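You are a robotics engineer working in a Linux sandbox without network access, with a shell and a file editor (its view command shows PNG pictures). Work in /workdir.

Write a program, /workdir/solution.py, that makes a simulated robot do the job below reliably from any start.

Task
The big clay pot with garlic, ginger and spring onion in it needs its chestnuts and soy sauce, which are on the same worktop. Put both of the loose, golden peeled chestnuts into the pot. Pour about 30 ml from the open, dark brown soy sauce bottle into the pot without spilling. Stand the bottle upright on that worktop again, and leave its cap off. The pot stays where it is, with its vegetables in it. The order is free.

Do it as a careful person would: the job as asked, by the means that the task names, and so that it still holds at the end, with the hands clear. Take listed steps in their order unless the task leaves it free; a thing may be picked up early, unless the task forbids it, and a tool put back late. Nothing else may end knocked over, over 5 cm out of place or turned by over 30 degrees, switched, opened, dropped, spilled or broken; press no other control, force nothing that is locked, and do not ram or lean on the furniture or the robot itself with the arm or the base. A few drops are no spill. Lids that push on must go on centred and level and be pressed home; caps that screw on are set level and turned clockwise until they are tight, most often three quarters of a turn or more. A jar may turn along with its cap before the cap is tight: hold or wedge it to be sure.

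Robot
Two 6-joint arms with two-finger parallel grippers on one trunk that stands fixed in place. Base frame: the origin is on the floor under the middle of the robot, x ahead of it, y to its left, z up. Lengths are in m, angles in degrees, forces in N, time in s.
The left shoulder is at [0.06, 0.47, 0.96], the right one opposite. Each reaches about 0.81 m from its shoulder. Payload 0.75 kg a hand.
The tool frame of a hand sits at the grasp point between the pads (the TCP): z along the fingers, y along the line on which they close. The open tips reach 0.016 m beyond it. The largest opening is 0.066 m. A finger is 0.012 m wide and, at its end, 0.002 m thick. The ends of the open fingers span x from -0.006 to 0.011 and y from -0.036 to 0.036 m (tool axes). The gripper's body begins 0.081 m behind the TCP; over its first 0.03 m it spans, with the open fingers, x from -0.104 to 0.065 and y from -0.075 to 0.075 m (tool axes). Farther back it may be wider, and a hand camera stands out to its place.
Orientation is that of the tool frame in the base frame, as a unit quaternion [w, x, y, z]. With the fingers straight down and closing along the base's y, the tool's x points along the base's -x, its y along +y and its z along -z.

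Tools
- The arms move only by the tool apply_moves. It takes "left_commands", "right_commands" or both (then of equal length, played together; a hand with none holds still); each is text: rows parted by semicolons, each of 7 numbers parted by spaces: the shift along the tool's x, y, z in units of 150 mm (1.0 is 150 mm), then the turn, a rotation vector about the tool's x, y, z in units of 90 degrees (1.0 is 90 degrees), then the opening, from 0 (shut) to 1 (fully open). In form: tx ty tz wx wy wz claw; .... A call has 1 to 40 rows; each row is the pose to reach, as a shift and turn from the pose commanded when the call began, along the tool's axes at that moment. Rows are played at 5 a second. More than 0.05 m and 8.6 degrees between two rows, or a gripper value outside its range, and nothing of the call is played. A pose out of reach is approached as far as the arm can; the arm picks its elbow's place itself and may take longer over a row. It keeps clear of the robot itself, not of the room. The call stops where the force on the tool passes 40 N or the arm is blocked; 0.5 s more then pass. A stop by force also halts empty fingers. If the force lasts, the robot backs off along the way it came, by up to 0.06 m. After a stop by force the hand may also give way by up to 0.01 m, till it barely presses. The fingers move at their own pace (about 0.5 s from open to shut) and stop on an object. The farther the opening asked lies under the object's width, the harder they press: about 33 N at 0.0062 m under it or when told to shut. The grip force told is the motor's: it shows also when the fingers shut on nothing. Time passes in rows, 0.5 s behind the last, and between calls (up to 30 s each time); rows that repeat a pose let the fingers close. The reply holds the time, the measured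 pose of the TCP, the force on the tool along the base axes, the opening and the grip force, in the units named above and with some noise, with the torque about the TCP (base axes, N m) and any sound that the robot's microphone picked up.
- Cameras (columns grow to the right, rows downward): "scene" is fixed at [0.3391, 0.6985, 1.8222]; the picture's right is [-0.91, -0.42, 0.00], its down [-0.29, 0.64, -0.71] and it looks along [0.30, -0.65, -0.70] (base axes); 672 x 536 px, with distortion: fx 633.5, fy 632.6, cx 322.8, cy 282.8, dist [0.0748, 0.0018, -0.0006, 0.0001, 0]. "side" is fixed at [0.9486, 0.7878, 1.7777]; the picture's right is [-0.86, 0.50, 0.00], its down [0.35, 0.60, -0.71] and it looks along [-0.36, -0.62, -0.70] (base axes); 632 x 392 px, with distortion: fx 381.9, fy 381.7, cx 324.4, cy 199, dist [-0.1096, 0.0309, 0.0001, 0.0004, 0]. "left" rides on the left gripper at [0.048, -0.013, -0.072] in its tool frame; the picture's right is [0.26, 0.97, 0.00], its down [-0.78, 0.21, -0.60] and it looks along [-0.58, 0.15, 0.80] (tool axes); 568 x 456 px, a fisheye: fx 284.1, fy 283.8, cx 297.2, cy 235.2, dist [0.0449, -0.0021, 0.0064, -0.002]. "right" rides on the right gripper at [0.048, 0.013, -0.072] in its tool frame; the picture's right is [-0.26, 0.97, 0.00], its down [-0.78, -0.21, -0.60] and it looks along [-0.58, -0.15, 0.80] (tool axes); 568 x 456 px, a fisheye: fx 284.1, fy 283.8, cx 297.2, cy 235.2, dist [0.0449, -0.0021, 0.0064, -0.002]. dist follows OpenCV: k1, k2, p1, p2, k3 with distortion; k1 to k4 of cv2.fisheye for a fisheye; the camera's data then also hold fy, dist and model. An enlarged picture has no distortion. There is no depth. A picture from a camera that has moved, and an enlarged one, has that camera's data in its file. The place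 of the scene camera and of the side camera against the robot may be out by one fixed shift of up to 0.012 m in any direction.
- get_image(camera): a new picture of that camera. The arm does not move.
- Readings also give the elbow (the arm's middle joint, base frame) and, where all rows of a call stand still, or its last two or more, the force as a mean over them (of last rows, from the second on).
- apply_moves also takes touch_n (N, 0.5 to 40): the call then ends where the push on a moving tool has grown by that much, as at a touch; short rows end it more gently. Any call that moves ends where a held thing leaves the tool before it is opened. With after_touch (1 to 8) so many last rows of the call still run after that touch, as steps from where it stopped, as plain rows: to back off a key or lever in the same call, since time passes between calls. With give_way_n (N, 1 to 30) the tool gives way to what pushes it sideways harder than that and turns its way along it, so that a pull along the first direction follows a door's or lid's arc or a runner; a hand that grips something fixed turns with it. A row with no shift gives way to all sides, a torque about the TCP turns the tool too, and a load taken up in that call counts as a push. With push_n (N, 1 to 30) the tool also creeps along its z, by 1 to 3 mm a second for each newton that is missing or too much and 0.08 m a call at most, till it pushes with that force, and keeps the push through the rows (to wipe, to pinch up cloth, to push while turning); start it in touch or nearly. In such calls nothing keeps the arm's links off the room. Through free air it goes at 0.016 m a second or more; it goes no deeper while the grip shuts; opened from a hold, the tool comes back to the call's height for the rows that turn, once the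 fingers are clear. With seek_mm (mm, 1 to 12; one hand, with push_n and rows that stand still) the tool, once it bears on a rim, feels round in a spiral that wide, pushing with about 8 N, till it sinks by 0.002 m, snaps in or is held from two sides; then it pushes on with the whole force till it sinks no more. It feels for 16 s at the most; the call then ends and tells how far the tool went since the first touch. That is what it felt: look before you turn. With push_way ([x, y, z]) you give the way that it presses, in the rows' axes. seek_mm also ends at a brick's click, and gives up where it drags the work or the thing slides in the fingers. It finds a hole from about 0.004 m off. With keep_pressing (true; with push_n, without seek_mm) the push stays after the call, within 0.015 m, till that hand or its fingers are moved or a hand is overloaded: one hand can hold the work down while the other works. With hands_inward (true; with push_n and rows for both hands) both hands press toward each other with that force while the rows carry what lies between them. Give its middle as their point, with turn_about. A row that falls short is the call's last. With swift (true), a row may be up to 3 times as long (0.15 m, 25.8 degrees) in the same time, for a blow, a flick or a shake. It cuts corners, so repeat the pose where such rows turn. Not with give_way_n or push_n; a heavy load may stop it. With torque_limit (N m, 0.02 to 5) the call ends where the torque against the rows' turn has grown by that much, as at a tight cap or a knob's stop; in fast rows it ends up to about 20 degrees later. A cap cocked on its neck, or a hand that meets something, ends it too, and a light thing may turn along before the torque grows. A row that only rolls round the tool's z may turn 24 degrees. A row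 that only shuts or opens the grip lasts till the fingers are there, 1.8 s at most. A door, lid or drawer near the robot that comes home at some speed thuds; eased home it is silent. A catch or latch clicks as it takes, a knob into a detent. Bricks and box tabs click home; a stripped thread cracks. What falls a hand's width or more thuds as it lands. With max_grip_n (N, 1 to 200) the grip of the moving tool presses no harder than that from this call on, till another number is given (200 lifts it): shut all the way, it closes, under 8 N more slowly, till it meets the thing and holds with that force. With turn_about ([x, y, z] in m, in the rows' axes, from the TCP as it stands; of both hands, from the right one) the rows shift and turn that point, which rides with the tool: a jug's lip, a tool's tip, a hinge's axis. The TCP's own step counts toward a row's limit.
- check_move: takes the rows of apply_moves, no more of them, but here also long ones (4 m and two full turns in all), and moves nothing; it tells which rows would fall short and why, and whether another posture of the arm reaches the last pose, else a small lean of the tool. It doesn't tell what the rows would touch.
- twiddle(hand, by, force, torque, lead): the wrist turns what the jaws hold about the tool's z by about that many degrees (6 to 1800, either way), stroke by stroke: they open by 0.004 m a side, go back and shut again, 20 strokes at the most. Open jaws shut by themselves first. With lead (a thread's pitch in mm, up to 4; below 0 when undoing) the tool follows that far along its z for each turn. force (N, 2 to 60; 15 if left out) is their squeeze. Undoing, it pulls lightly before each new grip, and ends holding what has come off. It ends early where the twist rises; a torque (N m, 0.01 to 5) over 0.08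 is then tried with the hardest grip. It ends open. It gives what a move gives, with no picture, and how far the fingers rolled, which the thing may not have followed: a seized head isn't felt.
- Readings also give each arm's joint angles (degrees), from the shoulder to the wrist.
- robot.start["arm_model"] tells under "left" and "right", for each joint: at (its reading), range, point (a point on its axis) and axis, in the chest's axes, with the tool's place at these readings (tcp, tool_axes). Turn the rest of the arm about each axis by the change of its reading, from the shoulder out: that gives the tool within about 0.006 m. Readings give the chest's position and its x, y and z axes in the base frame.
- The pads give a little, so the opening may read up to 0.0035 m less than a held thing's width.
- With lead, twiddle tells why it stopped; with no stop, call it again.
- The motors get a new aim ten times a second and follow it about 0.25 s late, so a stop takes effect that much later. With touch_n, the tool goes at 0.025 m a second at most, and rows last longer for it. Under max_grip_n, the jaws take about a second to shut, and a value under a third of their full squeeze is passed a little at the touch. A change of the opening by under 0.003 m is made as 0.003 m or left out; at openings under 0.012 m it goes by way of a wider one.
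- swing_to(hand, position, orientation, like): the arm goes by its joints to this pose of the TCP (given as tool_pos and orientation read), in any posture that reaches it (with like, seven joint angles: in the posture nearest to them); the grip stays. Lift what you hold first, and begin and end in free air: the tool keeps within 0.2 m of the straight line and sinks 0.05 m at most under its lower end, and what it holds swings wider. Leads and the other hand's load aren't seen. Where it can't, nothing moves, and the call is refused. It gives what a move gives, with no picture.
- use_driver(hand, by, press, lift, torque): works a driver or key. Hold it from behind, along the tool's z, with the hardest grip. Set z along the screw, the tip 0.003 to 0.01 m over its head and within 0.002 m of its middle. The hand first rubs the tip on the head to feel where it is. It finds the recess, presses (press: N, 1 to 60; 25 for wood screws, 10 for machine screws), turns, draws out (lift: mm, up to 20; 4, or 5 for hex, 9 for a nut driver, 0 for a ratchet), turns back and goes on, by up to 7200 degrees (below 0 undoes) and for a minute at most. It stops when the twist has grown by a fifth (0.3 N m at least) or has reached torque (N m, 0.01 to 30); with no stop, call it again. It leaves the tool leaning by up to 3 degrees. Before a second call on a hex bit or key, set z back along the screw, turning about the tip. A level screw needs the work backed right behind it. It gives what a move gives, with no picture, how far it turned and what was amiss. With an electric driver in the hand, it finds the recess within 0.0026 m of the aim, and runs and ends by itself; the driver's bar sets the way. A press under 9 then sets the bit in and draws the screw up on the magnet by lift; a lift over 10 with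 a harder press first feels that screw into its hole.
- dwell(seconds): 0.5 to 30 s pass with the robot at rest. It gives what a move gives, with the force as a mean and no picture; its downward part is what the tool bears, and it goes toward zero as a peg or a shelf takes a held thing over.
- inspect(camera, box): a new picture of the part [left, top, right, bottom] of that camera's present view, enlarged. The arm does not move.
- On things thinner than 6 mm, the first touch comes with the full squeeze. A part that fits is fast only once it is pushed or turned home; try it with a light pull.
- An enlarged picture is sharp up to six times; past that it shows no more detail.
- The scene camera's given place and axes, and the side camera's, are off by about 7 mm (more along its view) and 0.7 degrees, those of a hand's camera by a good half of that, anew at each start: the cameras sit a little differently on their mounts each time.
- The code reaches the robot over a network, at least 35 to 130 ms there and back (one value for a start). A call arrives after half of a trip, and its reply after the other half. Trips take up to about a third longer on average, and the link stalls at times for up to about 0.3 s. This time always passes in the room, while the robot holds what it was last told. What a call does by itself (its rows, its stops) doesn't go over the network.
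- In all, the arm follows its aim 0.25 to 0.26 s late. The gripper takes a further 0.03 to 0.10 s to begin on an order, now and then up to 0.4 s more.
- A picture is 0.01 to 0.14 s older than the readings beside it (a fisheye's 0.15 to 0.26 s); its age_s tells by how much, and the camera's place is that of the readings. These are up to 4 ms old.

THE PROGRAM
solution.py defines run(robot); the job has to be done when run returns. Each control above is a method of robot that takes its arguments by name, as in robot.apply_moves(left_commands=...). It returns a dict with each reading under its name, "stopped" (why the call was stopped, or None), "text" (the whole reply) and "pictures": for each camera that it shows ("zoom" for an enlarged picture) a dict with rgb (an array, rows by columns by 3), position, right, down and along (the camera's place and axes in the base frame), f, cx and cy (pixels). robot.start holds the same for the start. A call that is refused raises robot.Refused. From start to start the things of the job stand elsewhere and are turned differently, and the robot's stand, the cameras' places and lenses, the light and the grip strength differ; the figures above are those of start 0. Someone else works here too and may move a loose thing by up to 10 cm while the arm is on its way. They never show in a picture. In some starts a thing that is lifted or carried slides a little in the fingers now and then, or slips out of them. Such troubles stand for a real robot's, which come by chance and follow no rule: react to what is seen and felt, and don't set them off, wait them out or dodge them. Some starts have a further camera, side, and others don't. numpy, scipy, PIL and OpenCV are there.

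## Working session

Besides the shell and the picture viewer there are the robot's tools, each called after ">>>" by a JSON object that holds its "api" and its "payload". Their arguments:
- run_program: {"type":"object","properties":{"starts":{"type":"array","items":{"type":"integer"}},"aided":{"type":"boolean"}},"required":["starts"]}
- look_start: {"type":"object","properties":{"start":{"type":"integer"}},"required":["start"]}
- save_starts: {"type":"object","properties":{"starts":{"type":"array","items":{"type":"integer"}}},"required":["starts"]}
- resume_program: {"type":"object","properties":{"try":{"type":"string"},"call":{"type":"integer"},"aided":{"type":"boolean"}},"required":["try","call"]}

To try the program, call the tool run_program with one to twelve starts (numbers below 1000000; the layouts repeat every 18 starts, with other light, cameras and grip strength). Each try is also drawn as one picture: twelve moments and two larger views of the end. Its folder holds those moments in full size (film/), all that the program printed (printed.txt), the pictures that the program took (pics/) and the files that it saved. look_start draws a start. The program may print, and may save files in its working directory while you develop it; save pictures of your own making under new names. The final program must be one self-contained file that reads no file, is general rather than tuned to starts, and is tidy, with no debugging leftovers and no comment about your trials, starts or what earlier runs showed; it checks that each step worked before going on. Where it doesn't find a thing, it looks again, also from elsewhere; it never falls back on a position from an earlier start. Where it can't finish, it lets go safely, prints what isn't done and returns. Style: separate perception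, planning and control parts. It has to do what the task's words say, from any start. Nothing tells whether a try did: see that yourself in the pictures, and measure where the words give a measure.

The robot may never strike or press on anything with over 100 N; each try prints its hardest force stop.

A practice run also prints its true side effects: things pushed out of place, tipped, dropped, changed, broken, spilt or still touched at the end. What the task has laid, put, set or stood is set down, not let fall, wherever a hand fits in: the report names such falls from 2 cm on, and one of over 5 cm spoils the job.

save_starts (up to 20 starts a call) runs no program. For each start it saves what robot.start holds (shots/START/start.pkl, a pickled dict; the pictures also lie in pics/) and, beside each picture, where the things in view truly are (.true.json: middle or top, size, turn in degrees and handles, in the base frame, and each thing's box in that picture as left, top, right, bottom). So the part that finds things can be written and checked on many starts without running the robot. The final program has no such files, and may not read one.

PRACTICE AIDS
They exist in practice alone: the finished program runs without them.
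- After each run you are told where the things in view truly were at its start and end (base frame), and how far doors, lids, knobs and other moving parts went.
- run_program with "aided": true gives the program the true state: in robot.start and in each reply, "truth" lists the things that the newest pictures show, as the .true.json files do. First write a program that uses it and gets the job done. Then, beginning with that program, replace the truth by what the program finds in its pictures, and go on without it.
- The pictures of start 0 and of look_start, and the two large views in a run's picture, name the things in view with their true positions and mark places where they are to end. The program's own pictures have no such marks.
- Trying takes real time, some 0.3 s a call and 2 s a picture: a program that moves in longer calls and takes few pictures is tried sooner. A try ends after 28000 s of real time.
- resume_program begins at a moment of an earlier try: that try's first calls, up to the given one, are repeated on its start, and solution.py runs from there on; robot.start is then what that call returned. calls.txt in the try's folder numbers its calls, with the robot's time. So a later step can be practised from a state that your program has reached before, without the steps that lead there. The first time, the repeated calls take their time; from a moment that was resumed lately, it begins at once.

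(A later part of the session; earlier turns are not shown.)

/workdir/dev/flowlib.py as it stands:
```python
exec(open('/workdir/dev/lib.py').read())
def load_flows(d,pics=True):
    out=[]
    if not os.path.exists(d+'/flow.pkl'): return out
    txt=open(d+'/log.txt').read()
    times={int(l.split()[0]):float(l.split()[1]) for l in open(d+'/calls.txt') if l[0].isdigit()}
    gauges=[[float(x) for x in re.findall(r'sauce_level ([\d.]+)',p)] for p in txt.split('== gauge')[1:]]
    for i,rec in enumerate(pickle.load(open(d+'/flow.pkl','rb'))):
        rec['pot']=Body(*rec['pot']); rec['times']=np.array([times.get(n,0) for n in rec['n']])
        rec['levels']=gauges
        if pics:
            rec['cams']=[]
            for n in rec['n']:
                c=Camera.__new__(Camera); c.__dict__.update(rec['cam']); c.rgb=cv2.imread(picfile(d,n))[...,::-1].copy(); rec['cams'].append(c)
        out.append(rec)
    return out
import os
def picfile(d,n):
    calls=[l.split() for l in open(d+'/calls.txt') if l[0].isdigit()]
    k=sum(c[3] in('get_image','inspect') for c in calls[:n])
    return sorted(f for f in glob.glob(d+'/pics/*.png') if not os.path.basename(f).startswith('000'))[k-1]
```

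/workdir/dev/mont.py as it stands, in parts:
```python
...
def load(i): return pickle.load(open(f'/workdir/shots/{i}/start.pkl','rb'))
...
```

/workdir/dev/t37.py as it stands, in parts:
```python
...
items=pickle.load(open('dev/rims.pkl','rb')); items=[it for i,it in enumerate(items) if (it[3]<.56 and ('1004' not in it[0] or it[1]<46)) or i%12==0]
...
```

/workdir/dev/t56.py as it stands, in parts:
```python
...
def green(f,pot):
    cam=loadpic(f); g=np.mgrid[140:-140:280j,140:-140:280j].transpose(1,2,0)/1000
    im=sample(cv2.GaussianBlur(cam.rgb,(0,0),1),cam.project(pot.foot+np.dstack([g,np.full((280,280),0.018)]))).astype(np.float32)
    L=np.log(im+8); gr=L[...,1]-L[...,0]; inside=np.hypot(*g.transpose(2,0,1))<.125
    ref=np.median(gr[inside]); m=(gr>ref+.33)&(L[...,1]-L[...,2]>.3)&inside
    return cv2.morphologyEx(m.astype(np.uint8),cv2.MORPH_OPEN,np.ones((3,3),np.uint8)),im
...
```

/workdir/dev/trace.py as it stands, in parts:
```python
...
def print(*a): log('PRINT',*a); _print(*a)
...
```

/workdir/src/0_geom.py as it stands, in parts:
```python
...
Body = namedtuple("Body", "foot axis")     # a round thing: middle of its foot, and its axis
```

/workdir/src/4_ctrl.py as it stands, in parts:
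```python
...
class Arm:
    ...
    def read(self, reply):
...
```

>>> {"api": "run_program", "payload": {"starts": [4105,4107,4108,4109,4110,4111,4112,4113,4114,4115,4116,4120], "aided": true}}

```text
start 4105: the program ran to its end; ended at 115 s after 154 calls; force stops 0; side effects: soy sauce is still touched; picture: runs/035_start4105/film.png
truly, at the start (base frame, m): peeled chestnut middle [0.634, 0.285, 0.921], turned 86.0 degrees; clay pot middle [0.629, 0.032, 0.965], turned 170.0 degrees; peeled chestnut middle [0.571, 0.323, 0.921], turned -150.0 degrees; soy sauce bottle middle [0.533, -0.24, 1.004], turned 81.0 degrees; sink unit worktop top [0.808, 0.033, 0.91], turned -90.0 degrees; rear left burner knob middle [0.413, -0.521, 0.866], turned to 0.0 degrees (shut 0.0, open 270.0); front left burner knob middle [0.413, -0.404, 0.866], turned to 0.0 degrees (shut 0.0, open 270.0); oven dial middle [0.413, -0.658, 0.866], turned to 0.0 degrees (shut 0.0, open 270.0); medium burner cap middle [0.598, -0.428, 0.918], turned -180.0 degrees
truly, at the end (base frame, m): peeled chestnut middle [0.634, 0.285, 0.921], turned 86.0 degrees; clay pot middle [0.629, 0.032, 0.965], turned 170.0 degrees; peeled chestnut middle [0.571, 0.323, 0.921], turned -150.0 degrees; soy sauce bottle middle [0.611, -0.197, 1.166], turned 67.0 degrees; sink unit worktop top [0.808, 0.033, 0.91], turned -90.0 degrees; lid middle [0.75, -0.22, 0.918], turned -180.0 degrees; spring onion piece middle [0.582, 0.1, 0.93], turned -143.0 degrees; garlic clove middle [0.662, -0.048, 0.932], turned 137.0 degrees; ginger slice middle [0.567, 0.066, 0.928], turned 104.0 degrees; ginger slice middle [0.627, -0.03, 0.931], turned 66.0 degrees; garlic clove middle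 [0.587, 0.083, 0.925], turned -72.0 degrees; ginger slice middle [0.69, -0.033, 0.933], turned 154.0 degrees; garlic clove middle [0.66, -0.022, 0.93], turned 16.0 degrees; kettle switch middle [0.823, -0.137, 0.948], turned to 0.0 degrees (shut 0.0, open 14.0); ginger slice middle [0.628, 0.113, 0.93], turned 151.0 degrees; spring onion piece middle [0.621, 0.094, 0.929], turned 2.0 degrees
truly, parts that move: rear left burner knob turns from 0 (shut) to 270 (open) degrees: 0 at the start, 0 to 0 on the way, 0 at the end; front left burner knob turns from 0 (shut) to 270 (open) degrees: 0 at the start, 0 to 0 on the way, 0 at the end; oven dial turns from 0 (shut) to 270 (open) degrees: 0 at the start, 0 to 0 on the way, 0 at the end; kettle switch turns from 0 (shut) to 14 (open) degrees: 0 at the start, 0 to 0 on the way, 0 at the end

start 4107: the program ran to its end; ended at 121 s after 168 calls; force stops 0; side effects: soy sauce is still touched; picture: runs/035_start4107/film.png
truly, at the start (base frame, m): peeled chestnut middle [0.65, 0.319, 0.921], turned -70.0 degrees; clay pot middle [0.632, 0.061, 0.965], turned 174.0 degrees; peeled chestnut middle [0.514, 0.337, 0.921], turned -139.0 degrees; soy sauce bottle middle [0.669, -0.192, 1.004], turned -157.0 degrees; sink unit worktop top [0.808, 0.033, 0.91], turned -90.0 degrees; rear left burner knob middle [0.413, -0.521, 0.866], turned to 0.0 degrees (shut 0.0, open 270.0); front left burner knob middle [0.413, -0.404, 0.866], turned to 0.0 degrees (shut 0.0, open 270.0); oven dial middle [0.413, -0.658, 0.866], turned to 0.0 degrees (shut 0.0, open 270.0); medium burner cap middle [0.598, -0.428, 0.918], turned -180.0 degrees
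truly, at the end (base frame, m): peeled chestnut middle [0.65, 0.319, 0.921], turned -70.0 degrees; clay pot middle [0.632, 0.061, 0.965], turned 174.0 degrees; peeled chestnut middle [0.514, 0.337, 0.921], turned -139.0 degrees; soy sauce bottle middle [0.634, -0.228, 1.172], turned -163.0 degrees; sink unit worktop top [0.808, 0.033, 0.91], turned -90.0 degrees; lid middle [0.75, -0.22, 0.918], turned -180.0 degrees; spring onion piece middle [0.59, 0.128, 0.927], turned 35.0 degrees; spring onion piece middle [0.555, 0.071, 0.926], turned -85.0 degrees; ginger slice middle [0.57, 0.081, 0.93], turned 59.0 degrees; spring onion piece middle [0.583, 0.08, 0.93], turned -78.0 degrees; garlic clove middle [0.594, 0.105, 0.925], turned -34.0 degrees; kettle switch middle [0.823, -0.137, 0.948], turned to 0.0 degrees (shut 0.0, open 14.0); ginger slice middle [0.612, 0.128, 0.928], turned -45.0 degrees; spring onion piece middle [0.579, 0.067, 0.924], turned -118.0 degrees; left burner grate middle [0.703, -0.416, 0.926], turned 180.0 degrees; kettle lid middle [0.921, -0.085, 1.125], turned to -0.0 degrees (shut 0.0, open 82.0)
truly, parts that move: rear left burner knob turns from 0 (shut) to 270 (open) degrees: 0 at the start, 0 to 0 on the way, 0 at the end; front left burner knob turns from 0 (shut) to 270 (open) degrees: 0 at the start, 0 to 0 on the way, 0 at the end; oven dial turns from 0 (shut) to 270 (open) degrees: 0 at the start, 0 to 0 on the way, 0 at the end; kettle switch turns from 0 (shut) to 14 (open) degrees: 0 at the start, 0 to 0 on the way, 0 at the end; kettle lid turns from 0 (shut) to 82 (open) degrees: -0 at the start, -0 to -0 on the way, -0 at the end

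start 4108: the program ran to its end; ended at 112 s after 237 calls; force stops 0; side effects: soy sauce is still touched; picture: runs/035_start4108/film.png
truly, at the start (base frame, m): peeled chestnut middle [0.575, 0.329, 0.921], turned 51.0 degrees; clay pot middle [0.62, 0.02, 0.965], turned 180.0 degrees; peeled chestnut middle [0.658, 0.301, 0.921], turned -107.0 degrees; soy sauce bottle middle [0.559, -0.244, 1.004], turned -115.0 degrees; sink unit worktop top [0.808, 0.033, 0.91], turned -90.0 degrees; rear left burner knob middle [0.413, -0.521, 0.866], turned to 0.0 degrees (shut 0.0, open 270.0); front left burner knob middle [0.413, -0.404, 0.866], turned to 0.0 degrees (shut 0.0, open 270.0); oven dial middle [0.413, -0.658, 0.866], turned to 0.0 degrees (shut 0.0, open 270.0); medium burner cap middle [0.598, -0.428, 0.918], turned -180.0 degrees; garlic clove middle [0.576, 0.076, 0.926], turned 111.0 degrees; ginger slice middle [0.57, 0.051, 0.924], turned 180.0 degrees; ginger slice middle [0.607, 0.109, 0.935], turned 169.0 degrees; spring onion piece middle [0.557, 0.017, 0.926], turned -113.0 degrees; spring onion piece middle [0.568, 0.028, 0.927], turned -107.0 degrees; spring onion piece middle [0.607, 0.09, 0.931], turned 5.0 degrees; spring onion piece middle [0.585, 0.037, 0.928], turned 61.0 degrees
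truly, at the end (base frame, m): peeled chestnut middle [0.575, 0.329, 0.921], turned 51.0 degrees; clay pot middle [0.62, 0.02, 0.965], turned 180.0 degrees; peeled chestnut middle [0.658, 0.301, 0.921], turned -107.0 degrees; soy sauce bottle middle [0.631, -0.261, 1.158], turned -128.0 degrees; sink unit worktop top [0.808, 0.033, 0.91], turned -90.0 degrees; lid middle [0.75, -0.22, 0.918], turned -180.0 degrees; garlic clove middle [0.564, 0.073, 0.928], turned -94.0 degrees; left burner grate middle [0.703, -0.416, 0.926], turned 180.0 degrees; spring onion piece middle [0.543, 0.035, 0.926], turned 78.0 degrees; ginger slice middle [0.599, 0.097, 0.928], turned 159.0 degrees; spring onion piece middle [0.595, 0.08, 0.93], turned 57.0 degrees; ginger slice middle [0.567, 0.046, 0.927], turned -89.0 degrees; medium burner cap middle [0.598, -0.428, 0.918], turned -180.0 degrees; spring onion piece middle [0.598, 0.063, 0.932], turned 167.0 degrees; kettle switch middle [0.823, -0.137, 0.948], turned to 0.0 degrees (shut 0.0, open 14.0); spring onion piece middle [0.564, 0.021, 0.925], turned -139.0 degrees
truly, parts that move: rear left burner knob turns from 0 (shut) to 270 (open) degrees: 0 at the start, 0 to 0 on the way, 0 at the end; front left burner knob turns from 0 (shut) to 270 (open) degrees: 0 at the start, 0 to 0 on the way, 0 at the end; oven dial turns from 0 (shut) to 270 (open) degrees: 0 at the start, 0 to 0 on the way, 0 at the end; kettle switch turns from 0 (shut) to 14 (open) degrees: 0 at the start, 0 to 0 on the way, 0 at the end

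start 4109: the program ran to its end; ended at 108 s after 176 calls; force stops 0; side effects: soy sauce is still touched; picture: runs/035_start4109/film.png
truly, at the start (base frame, m): peeled chestnut middle [0.535, 0.253, 0.921], turned 109.0 degrees; clay pot middle [0.62, 0.02, 0.965], turned 180.0 degrees; peeled chestnut middle [0.553, 0.325, 0.921], turned 29.0 degrees; soy sauce bottle middle [0.683, -0.241, 1.004], turned -110.0 degrees; sink unit worktop top [0.808, 0.033, 0.91], turned -90.0 degrees; rear left burner knob middle [0.413, -0.521, 0.866], turned to 0.0 degrees (shut 0.0, open 270.0); front left burner knob middle [0.413, -0.404, 0.866], turned to 0.0 degrees (shut 0.0, open 270.0); oven dial middle [0.413, -0.658, 0.866], turned to 0.0 degrees (shut 0.0, open 270.0); medium burner cap middle [0.598, -0.428, 0.918], turned -180.0 degrees; garlic clove middle [0.576, 0.076, 0.926], turned 111.0 degrees; ginger slice middle [0.57, 0.051, 0.924], turned 180.0 degrees; ginger slice middle [0.607, 0.109, 0.935], turned 169.0 degrees; spring onion piece middle [0.557, 0.017, 0.926], turned -113.0 degrees; spring onion piece middle [0.568, 0.028, 0.927], turned -107.0 degrees; spring onion piece middle [0.607, 0.09, 0.931], turned 5.0 degrees; spring onion piece middle [0.585, 0.037, 0.928], turned 61.0 degrees
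truly, at the end (base frame, m): peeled chestnut middle [0.535, 0.253, 0.921], turned 109.0 degrees; clay pot middle [0.62, 0.02, 0.965], turned 180.0 degrees; peeled chestnut middle [0.553, 0.325, 0.921], turned 29.0 degrees; soy sauce bottle middle [0.628, -0.128, 1.139], turned -114.0 degrees; sink unit worktop top [0.808, 0.033, 0.91], turned -90.0 degrees; garlic clove middle [0.666, -0.054, 0.932], turned 146.0 degrees; ginger slice middle [0.629, -0.05, 0.925], turned 177.0 degrees; garlic clove middle [0.66, -0.029, 0.93], turned 26.0 degrees; ginger slice middle [0.691, -0.034, 0.933], turned 164.0 degrees; ginger slice middle [0.687, -0.037, 0.929], turned 177.0 degrees; garlic clove middle [0.67, -0.002, 0.93], turned 109.0 degrees; spring onion piece middle [0.651, -0.002, 0.925], turned 59.0 degrees; garlic clove middle [0.703, -0.002, 0.936], turned 36.0 degrees; spring onion piece middle [0.608, 0.001, 0.925], turned 13.0 degrees; lid middle [0.75, -0.22, 0.918], turned -180.0 degrees; spring onion piece middle [0.646, 0.027, 0.931], turned 73.0 degrees
truly, parts that move: rear left burner knob turns from 0 (shut) to 270 (open) degrees: 0 at the start, 0 to 0 on the way, 0 at the end; front left burner knob turns from 0 (shut) to 270 (open) degrees: 0 at the start, 0 to 0 on the way, 0 at the end; oven dial turns from 0 (shut) to 270 (open) degrees: 0 at the start, 0 to 0 on the way, 0 at the end; kettle switch turns from 0 (shut) to 14 (open) degrees: 0 at the start, 0 to 0 on the way, 0 at the end; kettle lid turns from 0 (shut) to 82 (open) degrees: -0 at the start, -0 to -0 on the way, -0 at the end

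start 4110: the program ran to its end; ended at 122 s after 179 calls; force stops 0; side effects: soy sauce tipped; soy sauce is still touched; picture: runs/035_start4110/film.png
truly, at the start (base frame, m): peeled chestnut middle [0.542, 0.3, 0.921], turned -16.0 degrees; clay pot middle [0.62, 0.02, 0.965], turned 180.0 degrees; peeled chestnut middle [0.651, 0.276, 0.921], turned 65.0 degrees; soy sauce bottle middle [0.522, -0.208, 1.004], turned -3.0 degrees; sink unit worktop top [0.808, 0.033, 0.91], turned -90.0 degrees; rear left burner knob middle [0.413, -0.521, 0.866], turned to 0.0 degrees (shut 0.0, open 270.0); front left burner knob middle [0.413, -0.404, 0.866], turned to 0.0 degrees (shut 0.0, open 270.0); oven dial middle [0.413, -0.658, 0.866], turned to 0.0 degrees (shut 0.0, open 270.0); medium burner cap middle [0.598, -0.428, 0.918], turned -180.0 degrees; garlic clove middle [0.576, 0.076, 0.926], turned 111.0 degrees; ginger slice middle [0.57, 0.051, 0.924], turned 180.0 degrees; ginger slice middle [0.607, 0.109, 0.935], turned 169.0 degrees; spring onion piece middle [0.557, 0.017, 0.926], turned -113.0 degrees; spring onion piece middle [0.568, 0.028, 0.927], turned -107.0 degrees; spring onion piece middle [0.607, 0.09, 0.931], turned 5.0 degrees; spring onion piece middle [0.585, 0.037, 0.928], turned 61.0 degrees
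truly, at the end (base frame, m): peeled chestnut middle [0.542, 0.3, 0.921], turned -16.0 degrees; clay pot middle [0.62, 0.02, 0.965], turned 180.0 degrees; peeled chestnut middle [0.651, 0.276, 0.921], turned 65.0 degrees; soy sauce bottle middle [0.627, -0.093, 1.159], turned -3.0 degrees; sink unit worktop top [0.808, 0.033, 0.91], turned -90.0 degrees; garlic clove middle [0.639, -0.043, 0.929], turned 165.0 degrees; spring onion piece middle [0.658, 0.003, 0.942], turned 122.0 degrees; ginger slice middle [0.688, -0.034, 0.932], turned 161.0 degrees; garlic clove middle [0.657, -0.026, 0.93], turned 19.0 degrees; ginger slice middle [0.685, -0.037, 0.928], turned 173.0 degrees; ginger slice middle [0.602, -0.022, 0.927], turned 178.0 degrees; garlic clove middle [0.665, -0.002, 0.929], turned 106.0 degrees; spring onion piece middle [0.648, 0.015, 0.935], turned 115.0 degrees; spring onion piece middle [0.648, 0.001, 0.925], turned 59.0 degrees; spring onion piece middle [0.607, -0.005, 0.925], turned 21.0 degrees; garlic clove middle [0.697, 0.0, 0.933], turned 17.0 degrees
truly, parts that move: rear left burner knob turns from 0 (shut) to 270 (open) degrees: 0 at the start, 0 to 0 on the way, 0 at the end; front left burner knob turns from 0 (shut) to 270 (open) degrees: 0 at the start, 0 to 0 on the way, 0 at the end; oven dial turns from 0 (shut) to 270 (open) degrees: 0 at the start, 0 to 0 on the way, 0 at the end; kettle switch turns from 0 (shut) to 14 (open) degrees: 0 at the start, 0 to 0 on the way, 0 at the end

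start 4111: the program ran to its end; ended at 118 s after 250 calls; force stops 0; side effects: soy sauce tipped; soy sauce is still touched; picture: runs/035_start4111/film.png
truly, at the start (base frame, m): peeled chestnut middle [0.6, 0.302, 0.921], turned 155.0 degrees; clay pot middle [0.62, 0.02, 0.965], turned 180.0 degrees; peeled chestnut middle [0.52, 0.289, 0.921], turned 154.0 degrees; soy sauce bottle middle [0.537, -0.219, 1.004], turned -74.0 degrees; sink unit worktop top [0.808, 0.033, 0.91], turned -90.0 degrees; rear left burner knob middle [0.413, -0.521, 0.866], turned to 0.0 degrees (shut 0.0, open 270.0); front left burner knob middle [0.413, -0.404, 0.866], turned to 0.0 degrees (shut 0.0, open 270.0); oven dial middle [0.413, -0.658, 0.866], turned to 0.0 degrees (shut 0.0, open 270.0); medium burner cap middle [0.598, -0.428, 0.918], turned -180.0 degrees; garlic clove middle [0.576, 0.076, 0.926], turned 111.0 degrees; ginger slice middle [0.57, 0.051, 0.924], turned 180.0 degrees; spring onion piece middle [0.557, 0.017, 0.926], turned -113.0 degrees; ginger slice middle [0.607, 0.109, 0.935], turned 169.0 degrees; spring onion piece middle [0.568, 0.028, 0.927], turned -107.0 degrees; spring onion piece middle [0.607, 0.09, 0.931], turned 5.0 degrees; spring onion piece middle [0.585, 0.037, 0.928], turned 61.0 degrees
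truly, at the end (base frame, m): peeled chestnut middle [0.6, 0.302, 0.921], turned 155.0 degrees; clay pot middle [0.62, 0.02, 0.965], turned 180.0 degrees; peeled chestnut middle [0.52, 0.289, 0.921], turned 154.0 degrees; soy sauce bottle middle [0.614, -0.081, 1.156], turned -74.0 degrees; sink unit worktop top [0.808, 0.033, 0.91], turned -90.0 degrees; garlic clove middle [0.656, -0.046, 0.93], turned 175.0 degrees; ginger slice middle [0.618, -0.032, 0.927], turned -83.0 degrees; garlic clove middle [0.66, -0.026, 0.93], turned 25.0 degrees; ginger slice middle [0.691, -0.033, 0.932], turned 163.0 degrees; ginger slice middle [0.687, -0.037, 0.929], turned 177.0 degrees; spring onion piece middle [0.652, 0.0, 0.925], turned 58.0 degrees; garlic clove middle [0.67, -0.001, 0.93], turned 108.0 degrees; spring onion piece middle [0.607, 0.001, 0.925], turned 13.0 degrees; garlic clove middle [0.703, -0.002, 0.936], turned 35.0 degrees; spring onion piece middle [0.656, 0.029, 0.935], turned 160.0 degrees; spring onion piece middle [0.644, 0.027, 0.931], turned 72.0 degrees
truly, parts that move: rear left burner knob turns from 0 (shut) to 270 (open) degrees: 0 at the start, 0 to 0 on the way, 0 at the end; front left burner knob turns from 0 (shut) to 270 (open) degrees: 0 at the start, 0 to 0 on the way, 0 at the end; oven dial turns from 0 (shut) to 270 (open) degrees: 0 at the start, 0 to 0 on the way, 0 at the end; kettle switch turns from 0 (shut) to 14 (open) degrees: 0 at the start, 0 to 0 on the way, 0 at the end

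start 4112: the program ran to its end; ended at 110 s after 194 calls; force stops 0; side effects: soy sauce is still touched; picture: runs/035_start4112/film.png
truly, at the start (base frame, m): peeled chestnut middle [0.619, 0.352, 0.921], turned 167.0 degrees; clay pot middle [0.62, 0.07, 0.965], turned 180.0 degrees; peeled chestnut middle [0.556, 0.388, 0.921], turned -39.0 degrees; soy sauce bottle middle [0.638, -0.184, 1.004], turned -40.0 degrees; sink unit worktop top [0.808, 0.083, 0.91], turned -90.0 degrees; rear left burner knob middle [0.413, -0.471, 0.866], turned to 0.0 degrees (shut 0.0, open 270.0); front left burner knob middle [0.413, -0.354, 0.866], turned to 0.0 degrees (shut 0.0, open 270.0); oven dial middle [0.413, -0.608, 0.866], turned to 0.0 degrees (shut 0.0, open 270.0); medium burner cap middle [0.598, -0.378, 0.918], turned -180.0 degrees; garlic clove middle [0.576, 0.126, 0.926], turned 111.0 degrees; ginger slice middle [0.57, 0.101, 0.924], turned 180.0 degrees; spring onion piece middle [0.557, 0.067, 0.926], turned -113.0 degrees; spring onion piece middle [0.568, 0.078, 0.927], turned -107.0 degrees; rear right burner knob middle [0.413, -0.745, 0.866], turned to 0.0 degrees (shut 0.0, open 270.0); ginger slice middle [0.607, 0.159, 0.935], turned 169.0 degrees; spring onion piece middle [0.607, 0.14, 0.931], turned 5.0 degrees
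truly, at the end (base frame, m): peeled chestnut middle [0.619, 0.352, 0.921], turned 167.0 degrees; clay pot middle [0.62, 0.07, 0.965], turned 180.0 degrees; peeled chestnut middle [0.556, 0.388, 0.921], turned -39.0 degrees; soy sauce bottle middle [0.623, -0.145, 1.154], turned -50.0 degrees; sink unit worktop top [0.808, 0.083, 0.91], turned -90.0 degrees; lid middle [0.75, -0.17, 0.918], turned -180.0 degrees; garlic clove middle [0.638, 0.001, 0.93], turned 163.0 degrees; garlic clove middle [0.563, 0.121, 0.926], turned -23.0 degrees; ginger slice middle [0.686, 0.013, 0.929], turned 176.0 degrees; ginger slice middle [0.691, 0.017, 0.932], turned 163.0 degrees; garlic clove middle [0.658, 0.023, 0.93], turned 21.0 degrees; kettle switch middle [0.823, -0.087, 0.948], turned to 0.0 degrees (shut 0.0, open 14.0); ginger slice middle [0.571, 0.097, 0.928], turned -148.0 degrees; ginger slice middle [0.608, 0.148, 0.928], turned 162.0 degrees; garlic clove middle [0.667, 0.048, 0.93], turned 114.0 degrees; spring onion piece middle [0.607, 0.122, 0.927], turned 15.0 degrees
truly, parts that move: rear left burner knob turns from 0 (shut) to 270 (open) degrees: 0 at the start, 0 to 0 on the way, 0 at the end; front left burner knob turns from 0 (shut) to 270 (open) degrees: 0 at the start, 0 to 0 on the way, 0 at the end; oven dial turns from 0 (shut) to 270 (open) degrees: 0 at the start, 0 to 0 on the way, 0 at the end; rear right burner knob turns from 0 (shut) to 270 (open) degrees: 0 at the start, 0 to 0 on the way, 0 at the end; kettle switch turns from 0 (shut) to 14 (open) degrees: 0 at the start, 0 to 0 on the way, 0 at the end

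start 4113: the program ran to its end; ended at 115 s after 165 calls; force stops 0; side effects: soy sauce is still touched; picture: runs/035_start4113/film.png
truly, at the start (base frame, m): peeled chestnut middle [0.563, 0.282, 0.921], turned 140.0 degrees; clay pot middle [0.62, 0.02, 0.965], turned 180.0 degrees; peeled chestnut middle [0.636, 0.303, 0.921], turned -25.0 degrees; soy sauce bottle middle [0.627, -0.248, 1.004], turned 7.0 degrees; sink unit worktop top [0.808, 0.033, 0.91], turned -90.0 degrees; rear left burner knob middle [0.413, -0.521, 0.866], turned to 0.0 degrees (shut 0.0, open 270.0); front left burner knob middle [0.413, -0.404, 0.866], turned to 0.0 degrees (shut 0.0, open 270.0); oven dial middle [0.413, -0.658, 0.866], turned to 0.0 degrees (shut 0.0, open 270.0); medium burner cap middle [0.598, -0.428, 0.918], turned -180.0 degrees; garlic clove middle [0.576, 0.076, 0.926], turned 111.0 degrees; ginger slice middle [0.57, 0.051, 0.924], turned 180.0 degrees; spring onion piece middle [0.557, 0.017, 0.926], turned -113.0 degrees; ginger slice middle [0.607, 0.109, 0.935], turned 169.0 degrees; spring onion piece middle [0.568, 0.028, 0.927], turned -107.0 degrees; spring onion piece middle [0.607, 0.09, 0.931], turned 5.0 degrees; spring onion piece middle [0.585, 0.037, 0.928], turned 61.0 degrees
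truly, at the end (base frame, m): peeled chestnut middle [0.563, 0.282, 0.921], turned 140.0 degrees; clay pot middle [0.62, 0.02, 0.965], turned 180.0 degrees; peeled chestnut middle [0.636, 0.303, 0.921], turned -25.0 degrees; soy sauce bottle middle [0.62, -0.189, 1.144], turned 2.0 degrees; sink unit worktop top [0.808, 0.033, 0.91], turned -90.0 degrees; garlic clove middle [0.666, -0.054, 0.932], turned 146.0 degrees; lid middle [0.75, -0.22, 0.918], turned -180.0 degrees; ginger slice middle [0.629, -0.051, 0.925], turned 178.0 degrees; ginger slice middle [0.687, -0.037, 0.929], turned 177.0 degrees; garlic clove middle [0.66, -0.029, 0.93], turned 26.0 degrees; ginger slice middle [0.691, -0.034, 0.933], turned 164.0 degrees; kettle switch middle [0.823, -0.137, 0.948], turned to 0.0 degrees (shut 0.0, open 14.0); garlic clove middle [0.575, 0.075, 0.926], turned 119.0 degrees; spring onion piece middle [0.651, -0.002, 0.925], turned 59.0 degrees; garlic clove middle [0.67, -0.002, 0.93], turned 109.0 degrees; garlic clove middle [0.703, -0.002, 0.936], turned 37.0 degrees
truly, parts that move: rear left burner knob turns from 0 (shut) to 270 (open) degrees: 0 at the start, 0 to 0 on the way, 0 at the end; front left burner knob turns from 0 (shut) to 270 (open) degrees: 0 at the start, 0 to 0 on the way, 0 at the end; oven dial turns from 0 (shut) to 270 (open) degrees: 0 at the start, 0 to 0 on the way, 0 at the end; kettle switch turns from 0 (shut) to 14 (open) degrees: 0 at the start, 0 to 0 on the way, 0 at the end

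start 4114: the program ran to its end; ended at 118 s after 204 calls; force stops 0; side effects: soy sauce tipped; soy sauce is still touched; picture: runs/035_start4114/film.png
truly, at the start (base frame, m): peeled chestnut middle [0.601, 0.301, 0.921], turned -139.0 degrees; clay pot middle [0.62, 0.02, 0.965], turned 180.0 degrees; peeled chestnut middle [0.532, 0.288, 0.921], turned -31.0 degrees; soy sauce bottle middle [0.665, -0.223, 1.004], turned -154.0 degrees; sink unit worktop top [0.808, 0.033, 0.91], turned -90.0 degrees; rear left burner knob middle [0.413, -0.521, 0.866], turned to 0.0 degrees (shut 0.0, open 270.0); front left burner knob middle [0.413, -0.404, 0.866], turned to 0.0 degrees (shut 0.0, open 270.0); oven dial middle [0.413, -0.658, 0.866], turned to 0.0 degrees (shut 0.0, open 270.0); medium burner cap middle [0.598, -0.428, 0.918], turned -180.0 degrees
truly, at the end (base frame, m): peeled chestnut middle [0.601, 0.301, 0.921], turned -139.0 degrees; clay pot middle [0.62, 0.02, 0.965], turned 180.0 degrees; peeled chestnut middle [0.532, 0.288, 0.921], turned -31.0 degrees; soy sauce bottle middle [0.625, -0.131, 1.129], turned -152.0 degrees; sink unit worktop top [0.808, 0.033, 0.91], turned -90.0 degrees; garlic clove middle [0.642, -0.046, 0.93], turned 150.0 degrees; ginger slice middle [0.685, -0.037, 0.928], turned 174.0 degrees; ginger slice middle [0.69, -0.034, 0.932], turned 161.0 degrees; garlic clove middle [0.658, -0.025, 0.93], turned 16.0 degrees; ginger slice middle [0.606, -0.027, 0.923], turned 100.0 degrees; spring onion piece middle [0.647, -0.001, 0.925], turned 58.0 degrees; garlic clove middle [0.667, 0.0, 0.93], turned 108.0 degrees; garlic clove middle [0.7, 0.002, 0.934], turned 30.0 degrees; spring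 onion piece middle [0.607, 0.001, 0.925], turned 19.0 degrees; lid middle [0.75, -0.22, 0.918], turned -180.0 degrees; spring onion piece middle [0.641, 0.026, 0.932], turned 75.0 degrees
truly, parts that move: rear left burner knob turns from 0 (shut) to 270 (open) degrees: 0 at the start, 0 to 0 on the way, 0 at the end; front left burner knob turns from 0 (shut) to 270 (open) degrees: 0 at the start, 0 to 0 on the way, 0 at the end; oven dial turns from 0 (shut) to 270 (open) degrees: 0 at the start, 0 to 0 on the way, 0 at the end; kettle switch turns from 0 (shut) to 14 (open) degrees: 0 at the start, 0 to 0 on the way, 0 at the end

start 4115: the program ran to its end; ended at 109 s after 205 calls; force stops 0; side effects: soy sauce tipped; spring onion was pushed out of place; soy sauce is still touched; spring onion is still touched; picture: runs/035_start4115/film.png
truly, at the start (base frame, m): peeled chestnut middle [0.537, 0.271, 0.921], turned -154.0 degrees; clay pot middle [0.62, 0.02, 0.965], turned 180.0 degrees; peeled chestnut middle [0.647, 0.272, 0.921], turned -11.0 degrees; soy sauce bottle middle [0.608, -0.247, 1.004], turned -15.0 degrees; sink unit worktop top [0.808, 0.033, 0.91], turned -90.0 degrees; rear left burner knob middle [0.413, -0.521, 0.866], turned to 0.0 degrees (shut 0.0, open 270.0); front left burner knob middle [0.413, -0.404, 0.866], turned to 0.0 degrees (shut 0.0, open 270.0); oven dial middle [0.413, -0.658, 0.866], turned to 0.0 degrees (shut 0.0, open 270.0); medium burner cap middle [0.598, -0.428, 0.918], turned -180.0 degrees; rear right burner knob middle [0.413, -0.795, 0.866], turned to 0.0 degrees (shut 0.0, open 270.0)
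truly, at the end (base frame, m): peeled chestnut middle [0.537, 0.271, 0.921], turned -154.0 degrees; clay pot middle [0.62, 0.02, 0.965], turned 180.0 degrees; peeled chestnut middle [0.647, 0.272, 0.921], turned -11.0 degrees; soy sauce bottle middle [0.618, -0.254, 1.157], turned -1.0 degrees; sink unit worktop top [0.808, 0.033, 0.91], turned -90.0 degrees; garlic clove middle [0.558, 0.075, 0.928], turned -144.0 degrees; lid middle [0.75, -0.22, 0.918], turned -180.0 degrees; spring onion piece middle [0.561, 0.028, 0.925], turned 98.0 degrees; ginger slice middle [0.582, 0.041, 0.923], turned 175.0 degrees; ginger slice middle [0.608, 0.059, 0.933], turned 111.0 degrees; left burner grate middle [0.703, -0.416, 0.926], turned 180.0 degrees; spring onion piece middle [0.61, 0.074, 0.925], turned 35.0 degrees; spring onion piece middle [0.616, 0.064, 0.929], turned -143.0 degrees; spring onion piece middle [0.606, 0.038, 0.933], turned 8.0 degrees; medium burner cap middle [0.598, -0.428, 0.918], turned -180.0 degrees; garlic clove middle [0.636, -0.046, 0.929], turned 158.0 degrees
truly, parts that move: rear left burner knob turns from 0 (shut) to 270 (open) degrees: 0 at the start, 0 to 0 on the way, 0 at the end; front left burner knob turns from 0 (shut) to 270 (open) degrees: 0 at the start, 0 to 0 on the way, 0 at the end; oven dial turns from 0 (shut) to 270 (open) degrees: 0 at the start, 0 to 0 on the way, 0 at the end; rear right burner knob turns from 0 (shut) to 270 (open) degrees: 0 at the start, 0 to 0 on the way, 0 at the end; kettle switch turns from 0 (shut) to 14 (open) degrees: 0 at the start, 0 to 0 on the way, 0 at the end

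start 4116: the program ran to its end; ended at 113 s after 211 calls; force stops 0; side effects: soy sauce is still touched; picture: runs/035_start4116/film.png
truly, at the start (base frame, m): peeled chestnut middle [0.571, 0.247, 0.921], turned 80.0 degrees; clay pot middle [0.62, 0.02, 0.965], turned 180.0 degrees; peeled chestnut middle [0.653, 0.323, 0.921], turned 151.0 degrees; soy sauce bottle middle [0.592, -0.208, 1.004], turned -93.0 degrees; sink unit worktop top [0.808, 0.033, 0.91], turned -90.0 degrees; rear left burner knob middle [0.413, -0.521, 0.866], turned to 0.0 degrees (shut 0.0, open 270.0); front left burner knob middle [0.413, -0.404, 0.866], turned to 0.0 degrees (shut 0.0, open 270.0); oven dial middle [0.413, -0.658, 0.866], turned to 0.0 degrees (shut 0.0, open 270.0); medium burner cap middle [0.598, -0.428, 0.918], turned -180.0 degrees; garlic clove middle [0.576, 0.076, 0.926], turned 111.0 degrees; ginger slice middle [0.57, 0.051, 0.924], turned 180.0 degrees; spring onion piece middle [0.557, 0.017, 0.926], turned -113.0 degrees; ginger slice middle [0.607, 0.109, 0.935], turned 169.0 degrees; spring onion piece middle [0.568, 0.028, 0.927], turned -107.0 degrees; spring onion piece middle [0.607, 0.09, 0.931], turned 5.0 degrees; spring onion piece middle [0.585, 0.037, 0.928], turned 61.0 degrees
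truly, at the end (base frame, m): peeled chestnut middle [0.571, 0.247, 0.921], turned 80.0 degrees; clay pot middle [0.62, 0.02, 0.965], turned 180.0 degrees; peeled chestnut middle [0.653, 0.323, 0.921], turned 151.0 degrees; soy sauce bottle middle [0.623, -0.308, 1.141], turned -100.0 degrees; sink unit worktop top [0.808, 0.033, 0.91], turned -90.0 degrees; left burner grate middle [0.703, -0.416, 0.926], turned 180.0 degrees; medium burner cap middle [0.598, -0.428, 0.918], turned -180.0 degrees; lid middle [0.75, -0.22, 0.918], turned -180.0 degrees; garlic clove middle [0.57, 0.069, 0.928], turned -57.0 degrees; spring onion piece middle [0.59, 0.08, 0.929], turned 69.0 degrees; spring onion piece middle [0.549, 0.027, 0.925], turned -99.0 degrees; ginger slice middle [0.563, 0.033, 0.926], turned 104.0 degrees; ginger slice middle [0.608, 0.094, 0.928], turned 157.0 degrees; small burner cap middle [0.796, -0.428, 0.918], turned -180.0 degrees; spring onion piece middle [0.595, 0.036, 0.926], turned 55.0 degrees; spring onion piece middle [0.621, 0.062, 0.926], turned -125.0 degrees
truly, parts that move: rear left burner knob turns from 0 (shut) to 270 (open) degrees: 0 at the start, 0 to 0 on the way, 0 at the end; front left burner knob turns from 0 (shut) to 270 (open) degrees: 0 at the start, 0 to 0 on the way, 0 at the end; oven dial turns from 0 (shut) to 270 (open) degrees: 0 at the start, 0 to 0 on the way, 0 at the end; kettle switch turns from 0 (shut) to 14 (open) degrees: 0 at the start, 0 to 0 on the way, 0 at the end

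start 4120: the program ran to its end; ended at 117 s after 221 calls; force stops 0; side effects: soy sauce tipped; soy sauce is still touched; picture: runs/035_start4120/film.png
truly, at the start (base frame, m): peeled chestnut middle [0.588, 0.288, 0.921], turned 178.0 degrees; clay pot middle [0.62, 0.02, 0.965], turned 180.0 degrees; peeled chestnut middle [0.595, 0.238, 0.921], turned -93.0 degrees; soy sauce bottle middle [0.578, -0.208, 1.004], turned 33.0 degrees; sink unit worktop top [0.808, 0.033, 0.91], turned -90.0 degrees; rear left burner knob middle [0.413, -0.521, 0.866], turned to 0.0 degrees (shut 0.0, open 270.0); front left burner knob middle [0.413, -0.404, 0.866], turned to 0.0 degrees (shut 0.0, open 270.0); oven dial middle [0.413, -0.658, 0.866], turned to 0.0 degrees (shut 0.0, open 270.0); medium burner cap middle [0.598, -0.428, 0.918], turned -180.0 degrees
truly, at the end (base frame, m): peeled chestnut middle [0.588, 0.288, 0.921], turned 178.0 degrees; clay pot middle [0.62, 0.02, 0.965], turned 180.0 degrees; peeled chestnut middle [0.595, 0.238, 0.921], turned -93.0 degrees; soy sauce bottle middle [0.611, -0.257, 1.168], turned 28.0 degrees; sink unit worktop top [0.808, 0.033, 0.91], turned -90.0 degrees; garlic clove middle [0.556, 0.074, 0.928], turned -151.0 degrees; lid middle [0.75, -0.22, 0.918], turned -180.0 degrees; spring onion piece middle [0.576, 0.076, 0.926], turned 61.0 degrees; spring onion piece middle [0.556, 0.036, 0.929], turned 97.0 degrees; left burner grate middle [0.703, -0.416, 0.926], turned 180.0 degrees; spring onion piece middle [0.551, 0.024, 0.925], turned -84.0 degrees; ginger slice middle [0.598, 0.084, 0.927], turned -11.0 degrees; medium burner cap middle [0.598, -0.428, 0.918], turned -180.0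 degrees; ginger slice middle [0.565, 0.036, 0.923], turned -31.0 degrees; spring onion piece middle [0.598, 0.04, 0.934], turned 107.0 degrees; spring onion piece middle [0.608, 0.067, 0.924], turned -160.0 degrees
truly, parts that move: rear left burner knob turns from 0 (shut) to 270 (open) degrees: 0 at the start, 0 to 0 on the way, 0 at the end; front left burner knob turns from 0 (shut) to 270 (open) degrees: 0 at the start, 0 to 0 on the way, 0 at the end; oven dial turns from 0 (shut) to 270 (open) degrees: 0 at the start, 0 to 0 on the way, 0 at the end; kettle switch turns from 0 (shut) to 14 (open) degrees: 0 at the start, 0 to 0 on the way, 0 at the end
```

```bash
cd /workdir && cat > dev/t66.py <<'EOF'
exec(open('/workdir/dev/t56.py').read().split("res=[]")[0])
import collections
S=collections.defaultdict(list)
for d in sorted(glob.glob('runs/'+sys.argv[1]+'*')):
    r=pickle.load(open(d+'/hop6.pkl','rb')); pot=Body(*r['pot']); prev=None; s=[]; pt=None
    for i,row in enumerate(r['rows']):
        m,_=green(picfile(d,row['n']),pot)
        a=0 if prev is None else (m>cv2.dilate(prev,np.ones((5,5),np.uint8))).sum()/10; prev=m
        P=[(n,np.array(c)) for n,c in row['things']]; mv=0
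        if pt and P:
            C=np.array([[np.linalg.norm(x[1]-y[1])+(x[0]!=y[0]) for y in P] for x in pt]); ii,jj=lsa(C); dd=np.sort(C[ii,jj]); dd=dd[dd<1]
            mv=np.minimum(dd,.02)[:-1].sum()*1000
        pt=P or pt
        s.append('%s:%d/%d%s'%(row['what'],a,mv,'T'*row['thud']))
        if i: S[row['what']].append((a,mv,row['thud'],row['wall'],row['t']-r['rows'][i-1]['t'],i))
    print(d[14:],' '.join(s[1:]))
for k,v in sorted(S.items()):
    v=np.array(v); print(k,len(v),'mean',np.round(v.mean(0),1),'median',np.round(np.median(v,0),1),'n>15',(v[:,0]>15).sum(),'n>40',(v[:,0]>40).sum())
EOF
python3 dev/t66.py 035
```

```text
4105 back:1/1 raise:21/27 T8:7/20 T15:1/20 T4:0/0 R1:0/0 R2:0/0 N:0/0 R4:0/0 R2:6/0 T4:0/0 R4:10/0 R1:3/0 N:0/0 T15:1/100 T8:3/0
4107 back:0/11 raise:4/29 R2:1/17 R1:0/3 T15:0/100 T8:2/0 R4:0/3 T4:0/3 N:1/10 R4:0/0 T8:1/20 R1:0/0 N:0/0 T15:0/20 T4:2/0 R2:0/0
4108 back:1/0 raise:0/20 T15:1/86 T8:2/0 R1:0/0 N:0/0 R2:0/0 R4:0/0 T4:0/0 R2:0/0 T4:0/0 T15:0/0 T8:1/0 R1:0/0 R4:9/0 N:0/0
4109 back:0/0 raise:0/0 R2:4/0 R4:0/0 T15:0/80 N:3/0 T4:0/0 T8:0/20 R1:0/0 R4:0/0 T8:0/0 T15:0/20 N:0/0 T4:1/0 R1:1/0 R2:0/0
4110 back:0/0 raise:21/40 R2:11/9 R4:25/5 T4:1/0 R1:9/1 T8:0/60 T15:0/61 N:12/0 T4:9/0 R1:2/0 R4:0/0 T8:10/20 T15:3/41 R2:11/2 N:5/0
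4111 back:0/11 raise:0/3 R2:0/1 R4:0/0 T4:2/0 R1:2/0 T8:0/20 T15:0/20 N:0/0 T4:6/0 R1:0/0 R4:0/0 T8:1/20 T15:0/20 R2:0/0 N:0/0
4112 back:5/0 raise:2/0 T4:0/0 T15:19/46T T8:22/18 N:0/0 R4:0/0 R1:6/0 R2:0/0 T15:3/60 R1:2/0 T8:6/0 R4:0/0 R2:1/0 T4:0/0 N:0/0
4113 back:1/0 raise:0/1 N:4/0 T8:0/0 T15:0/0 T4:0/0 R1:1/0 R4:0/0 R2:0/0 R2:25/0 N:0/0 T15:2/20 T8:0/0 T4:0/0 R1:0/0 R4:0/0
4114 back:0/15 raise:19/38 T8:0/0 T4:44/1 T15:0/20 R4:1/0 N:0/0 R1:0/0 R2:0/0 T8:6/0 T15:1/120 N:0/0 R1:0/0 R2:3/0 T4:0/0 R4:3/0
4115 back:14/43 raise:4/18T T15:0/100 R1:0/0 T4:1/0 R4:1/0 R2:0/0 T8:0/20 N:0/0 T4:0/0 R1:5/0 T15:0/40 N:0/0 R2:2/0 R4:0/0 T8:1/0
4116 back:0/0 raise:22/6 N:15/20 R2:7/10 T15:2/98 R4:22/22 R1:6/11 T4:0/0 T8:2/20 T8:1/20 R1:0/0 T4:13/0 R2:0/0 R4:5/0 N:1/0 T15:13/0
4120 back:6/42 raise:18/72 R4:0/10 T4:16/14 T8:38/62 R1:11/12 R2:1/24 N:24/5 T15:3/80 T8:30/17 T15:3/82 R4:19/5 R2:3/6 R1:3/0 T4:3/0 N:5/0
N 24 mean [ 3.2  1.5  0.   9.7  2.3 10.6] median [ 0.6  0.   0.   4.3  2.3 10. ] n>15 2 n>40 0
R1 24 mean [2.5 1.2 0.  8.7 2.3 9.5] median [ 1.   0.   0.   3.9  2.3 10. ] n>15 0 n>40 0
R2 24 mean [ 3.4  3.1  0.  12.3  2.3  9.6] median [0.8 0.  0.  4.6 2.3 9.5] n>15 1 n>40 0
R4 24 mean [ 4.2  2.   0.  11.3  2.3  9.5] median [0.2 0.  0.  4.9 2.3 9.5] n>15 3 n>40 0
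T15 24 mean [ 2.4 51.5  0.  13.5  2.3  9. ] median [ 1.  43.7  0.   5.3  2.3  9.5] n>15 1 n>40 0
T4 24 mean [ 4.4  0.8  0.  11.1  2.3  9.2] median [0.8 0.  0.  4.5 2.3 9.5] n>15 2 n>40 1
T8 24 mean [ 6.  14.1  0.  11.6  2.3  9. ] median [ 1.8 18.2  0.   4.7  2.3  9.5] n>15 3 n>40 0
back 12 mean [ 2.7 10.4  0.  58.3  1.5  1. ] median [ 1.1  0.5  0.  57.1  1.5  1. ] n>15 0 n>40 0
raise 12 mean [  9.6  21.5   0.1 123.7   3.8   2. ] median [  4.6  19.4   0.  120.8   3.7   2. ] n>15 5 n>40 0
```

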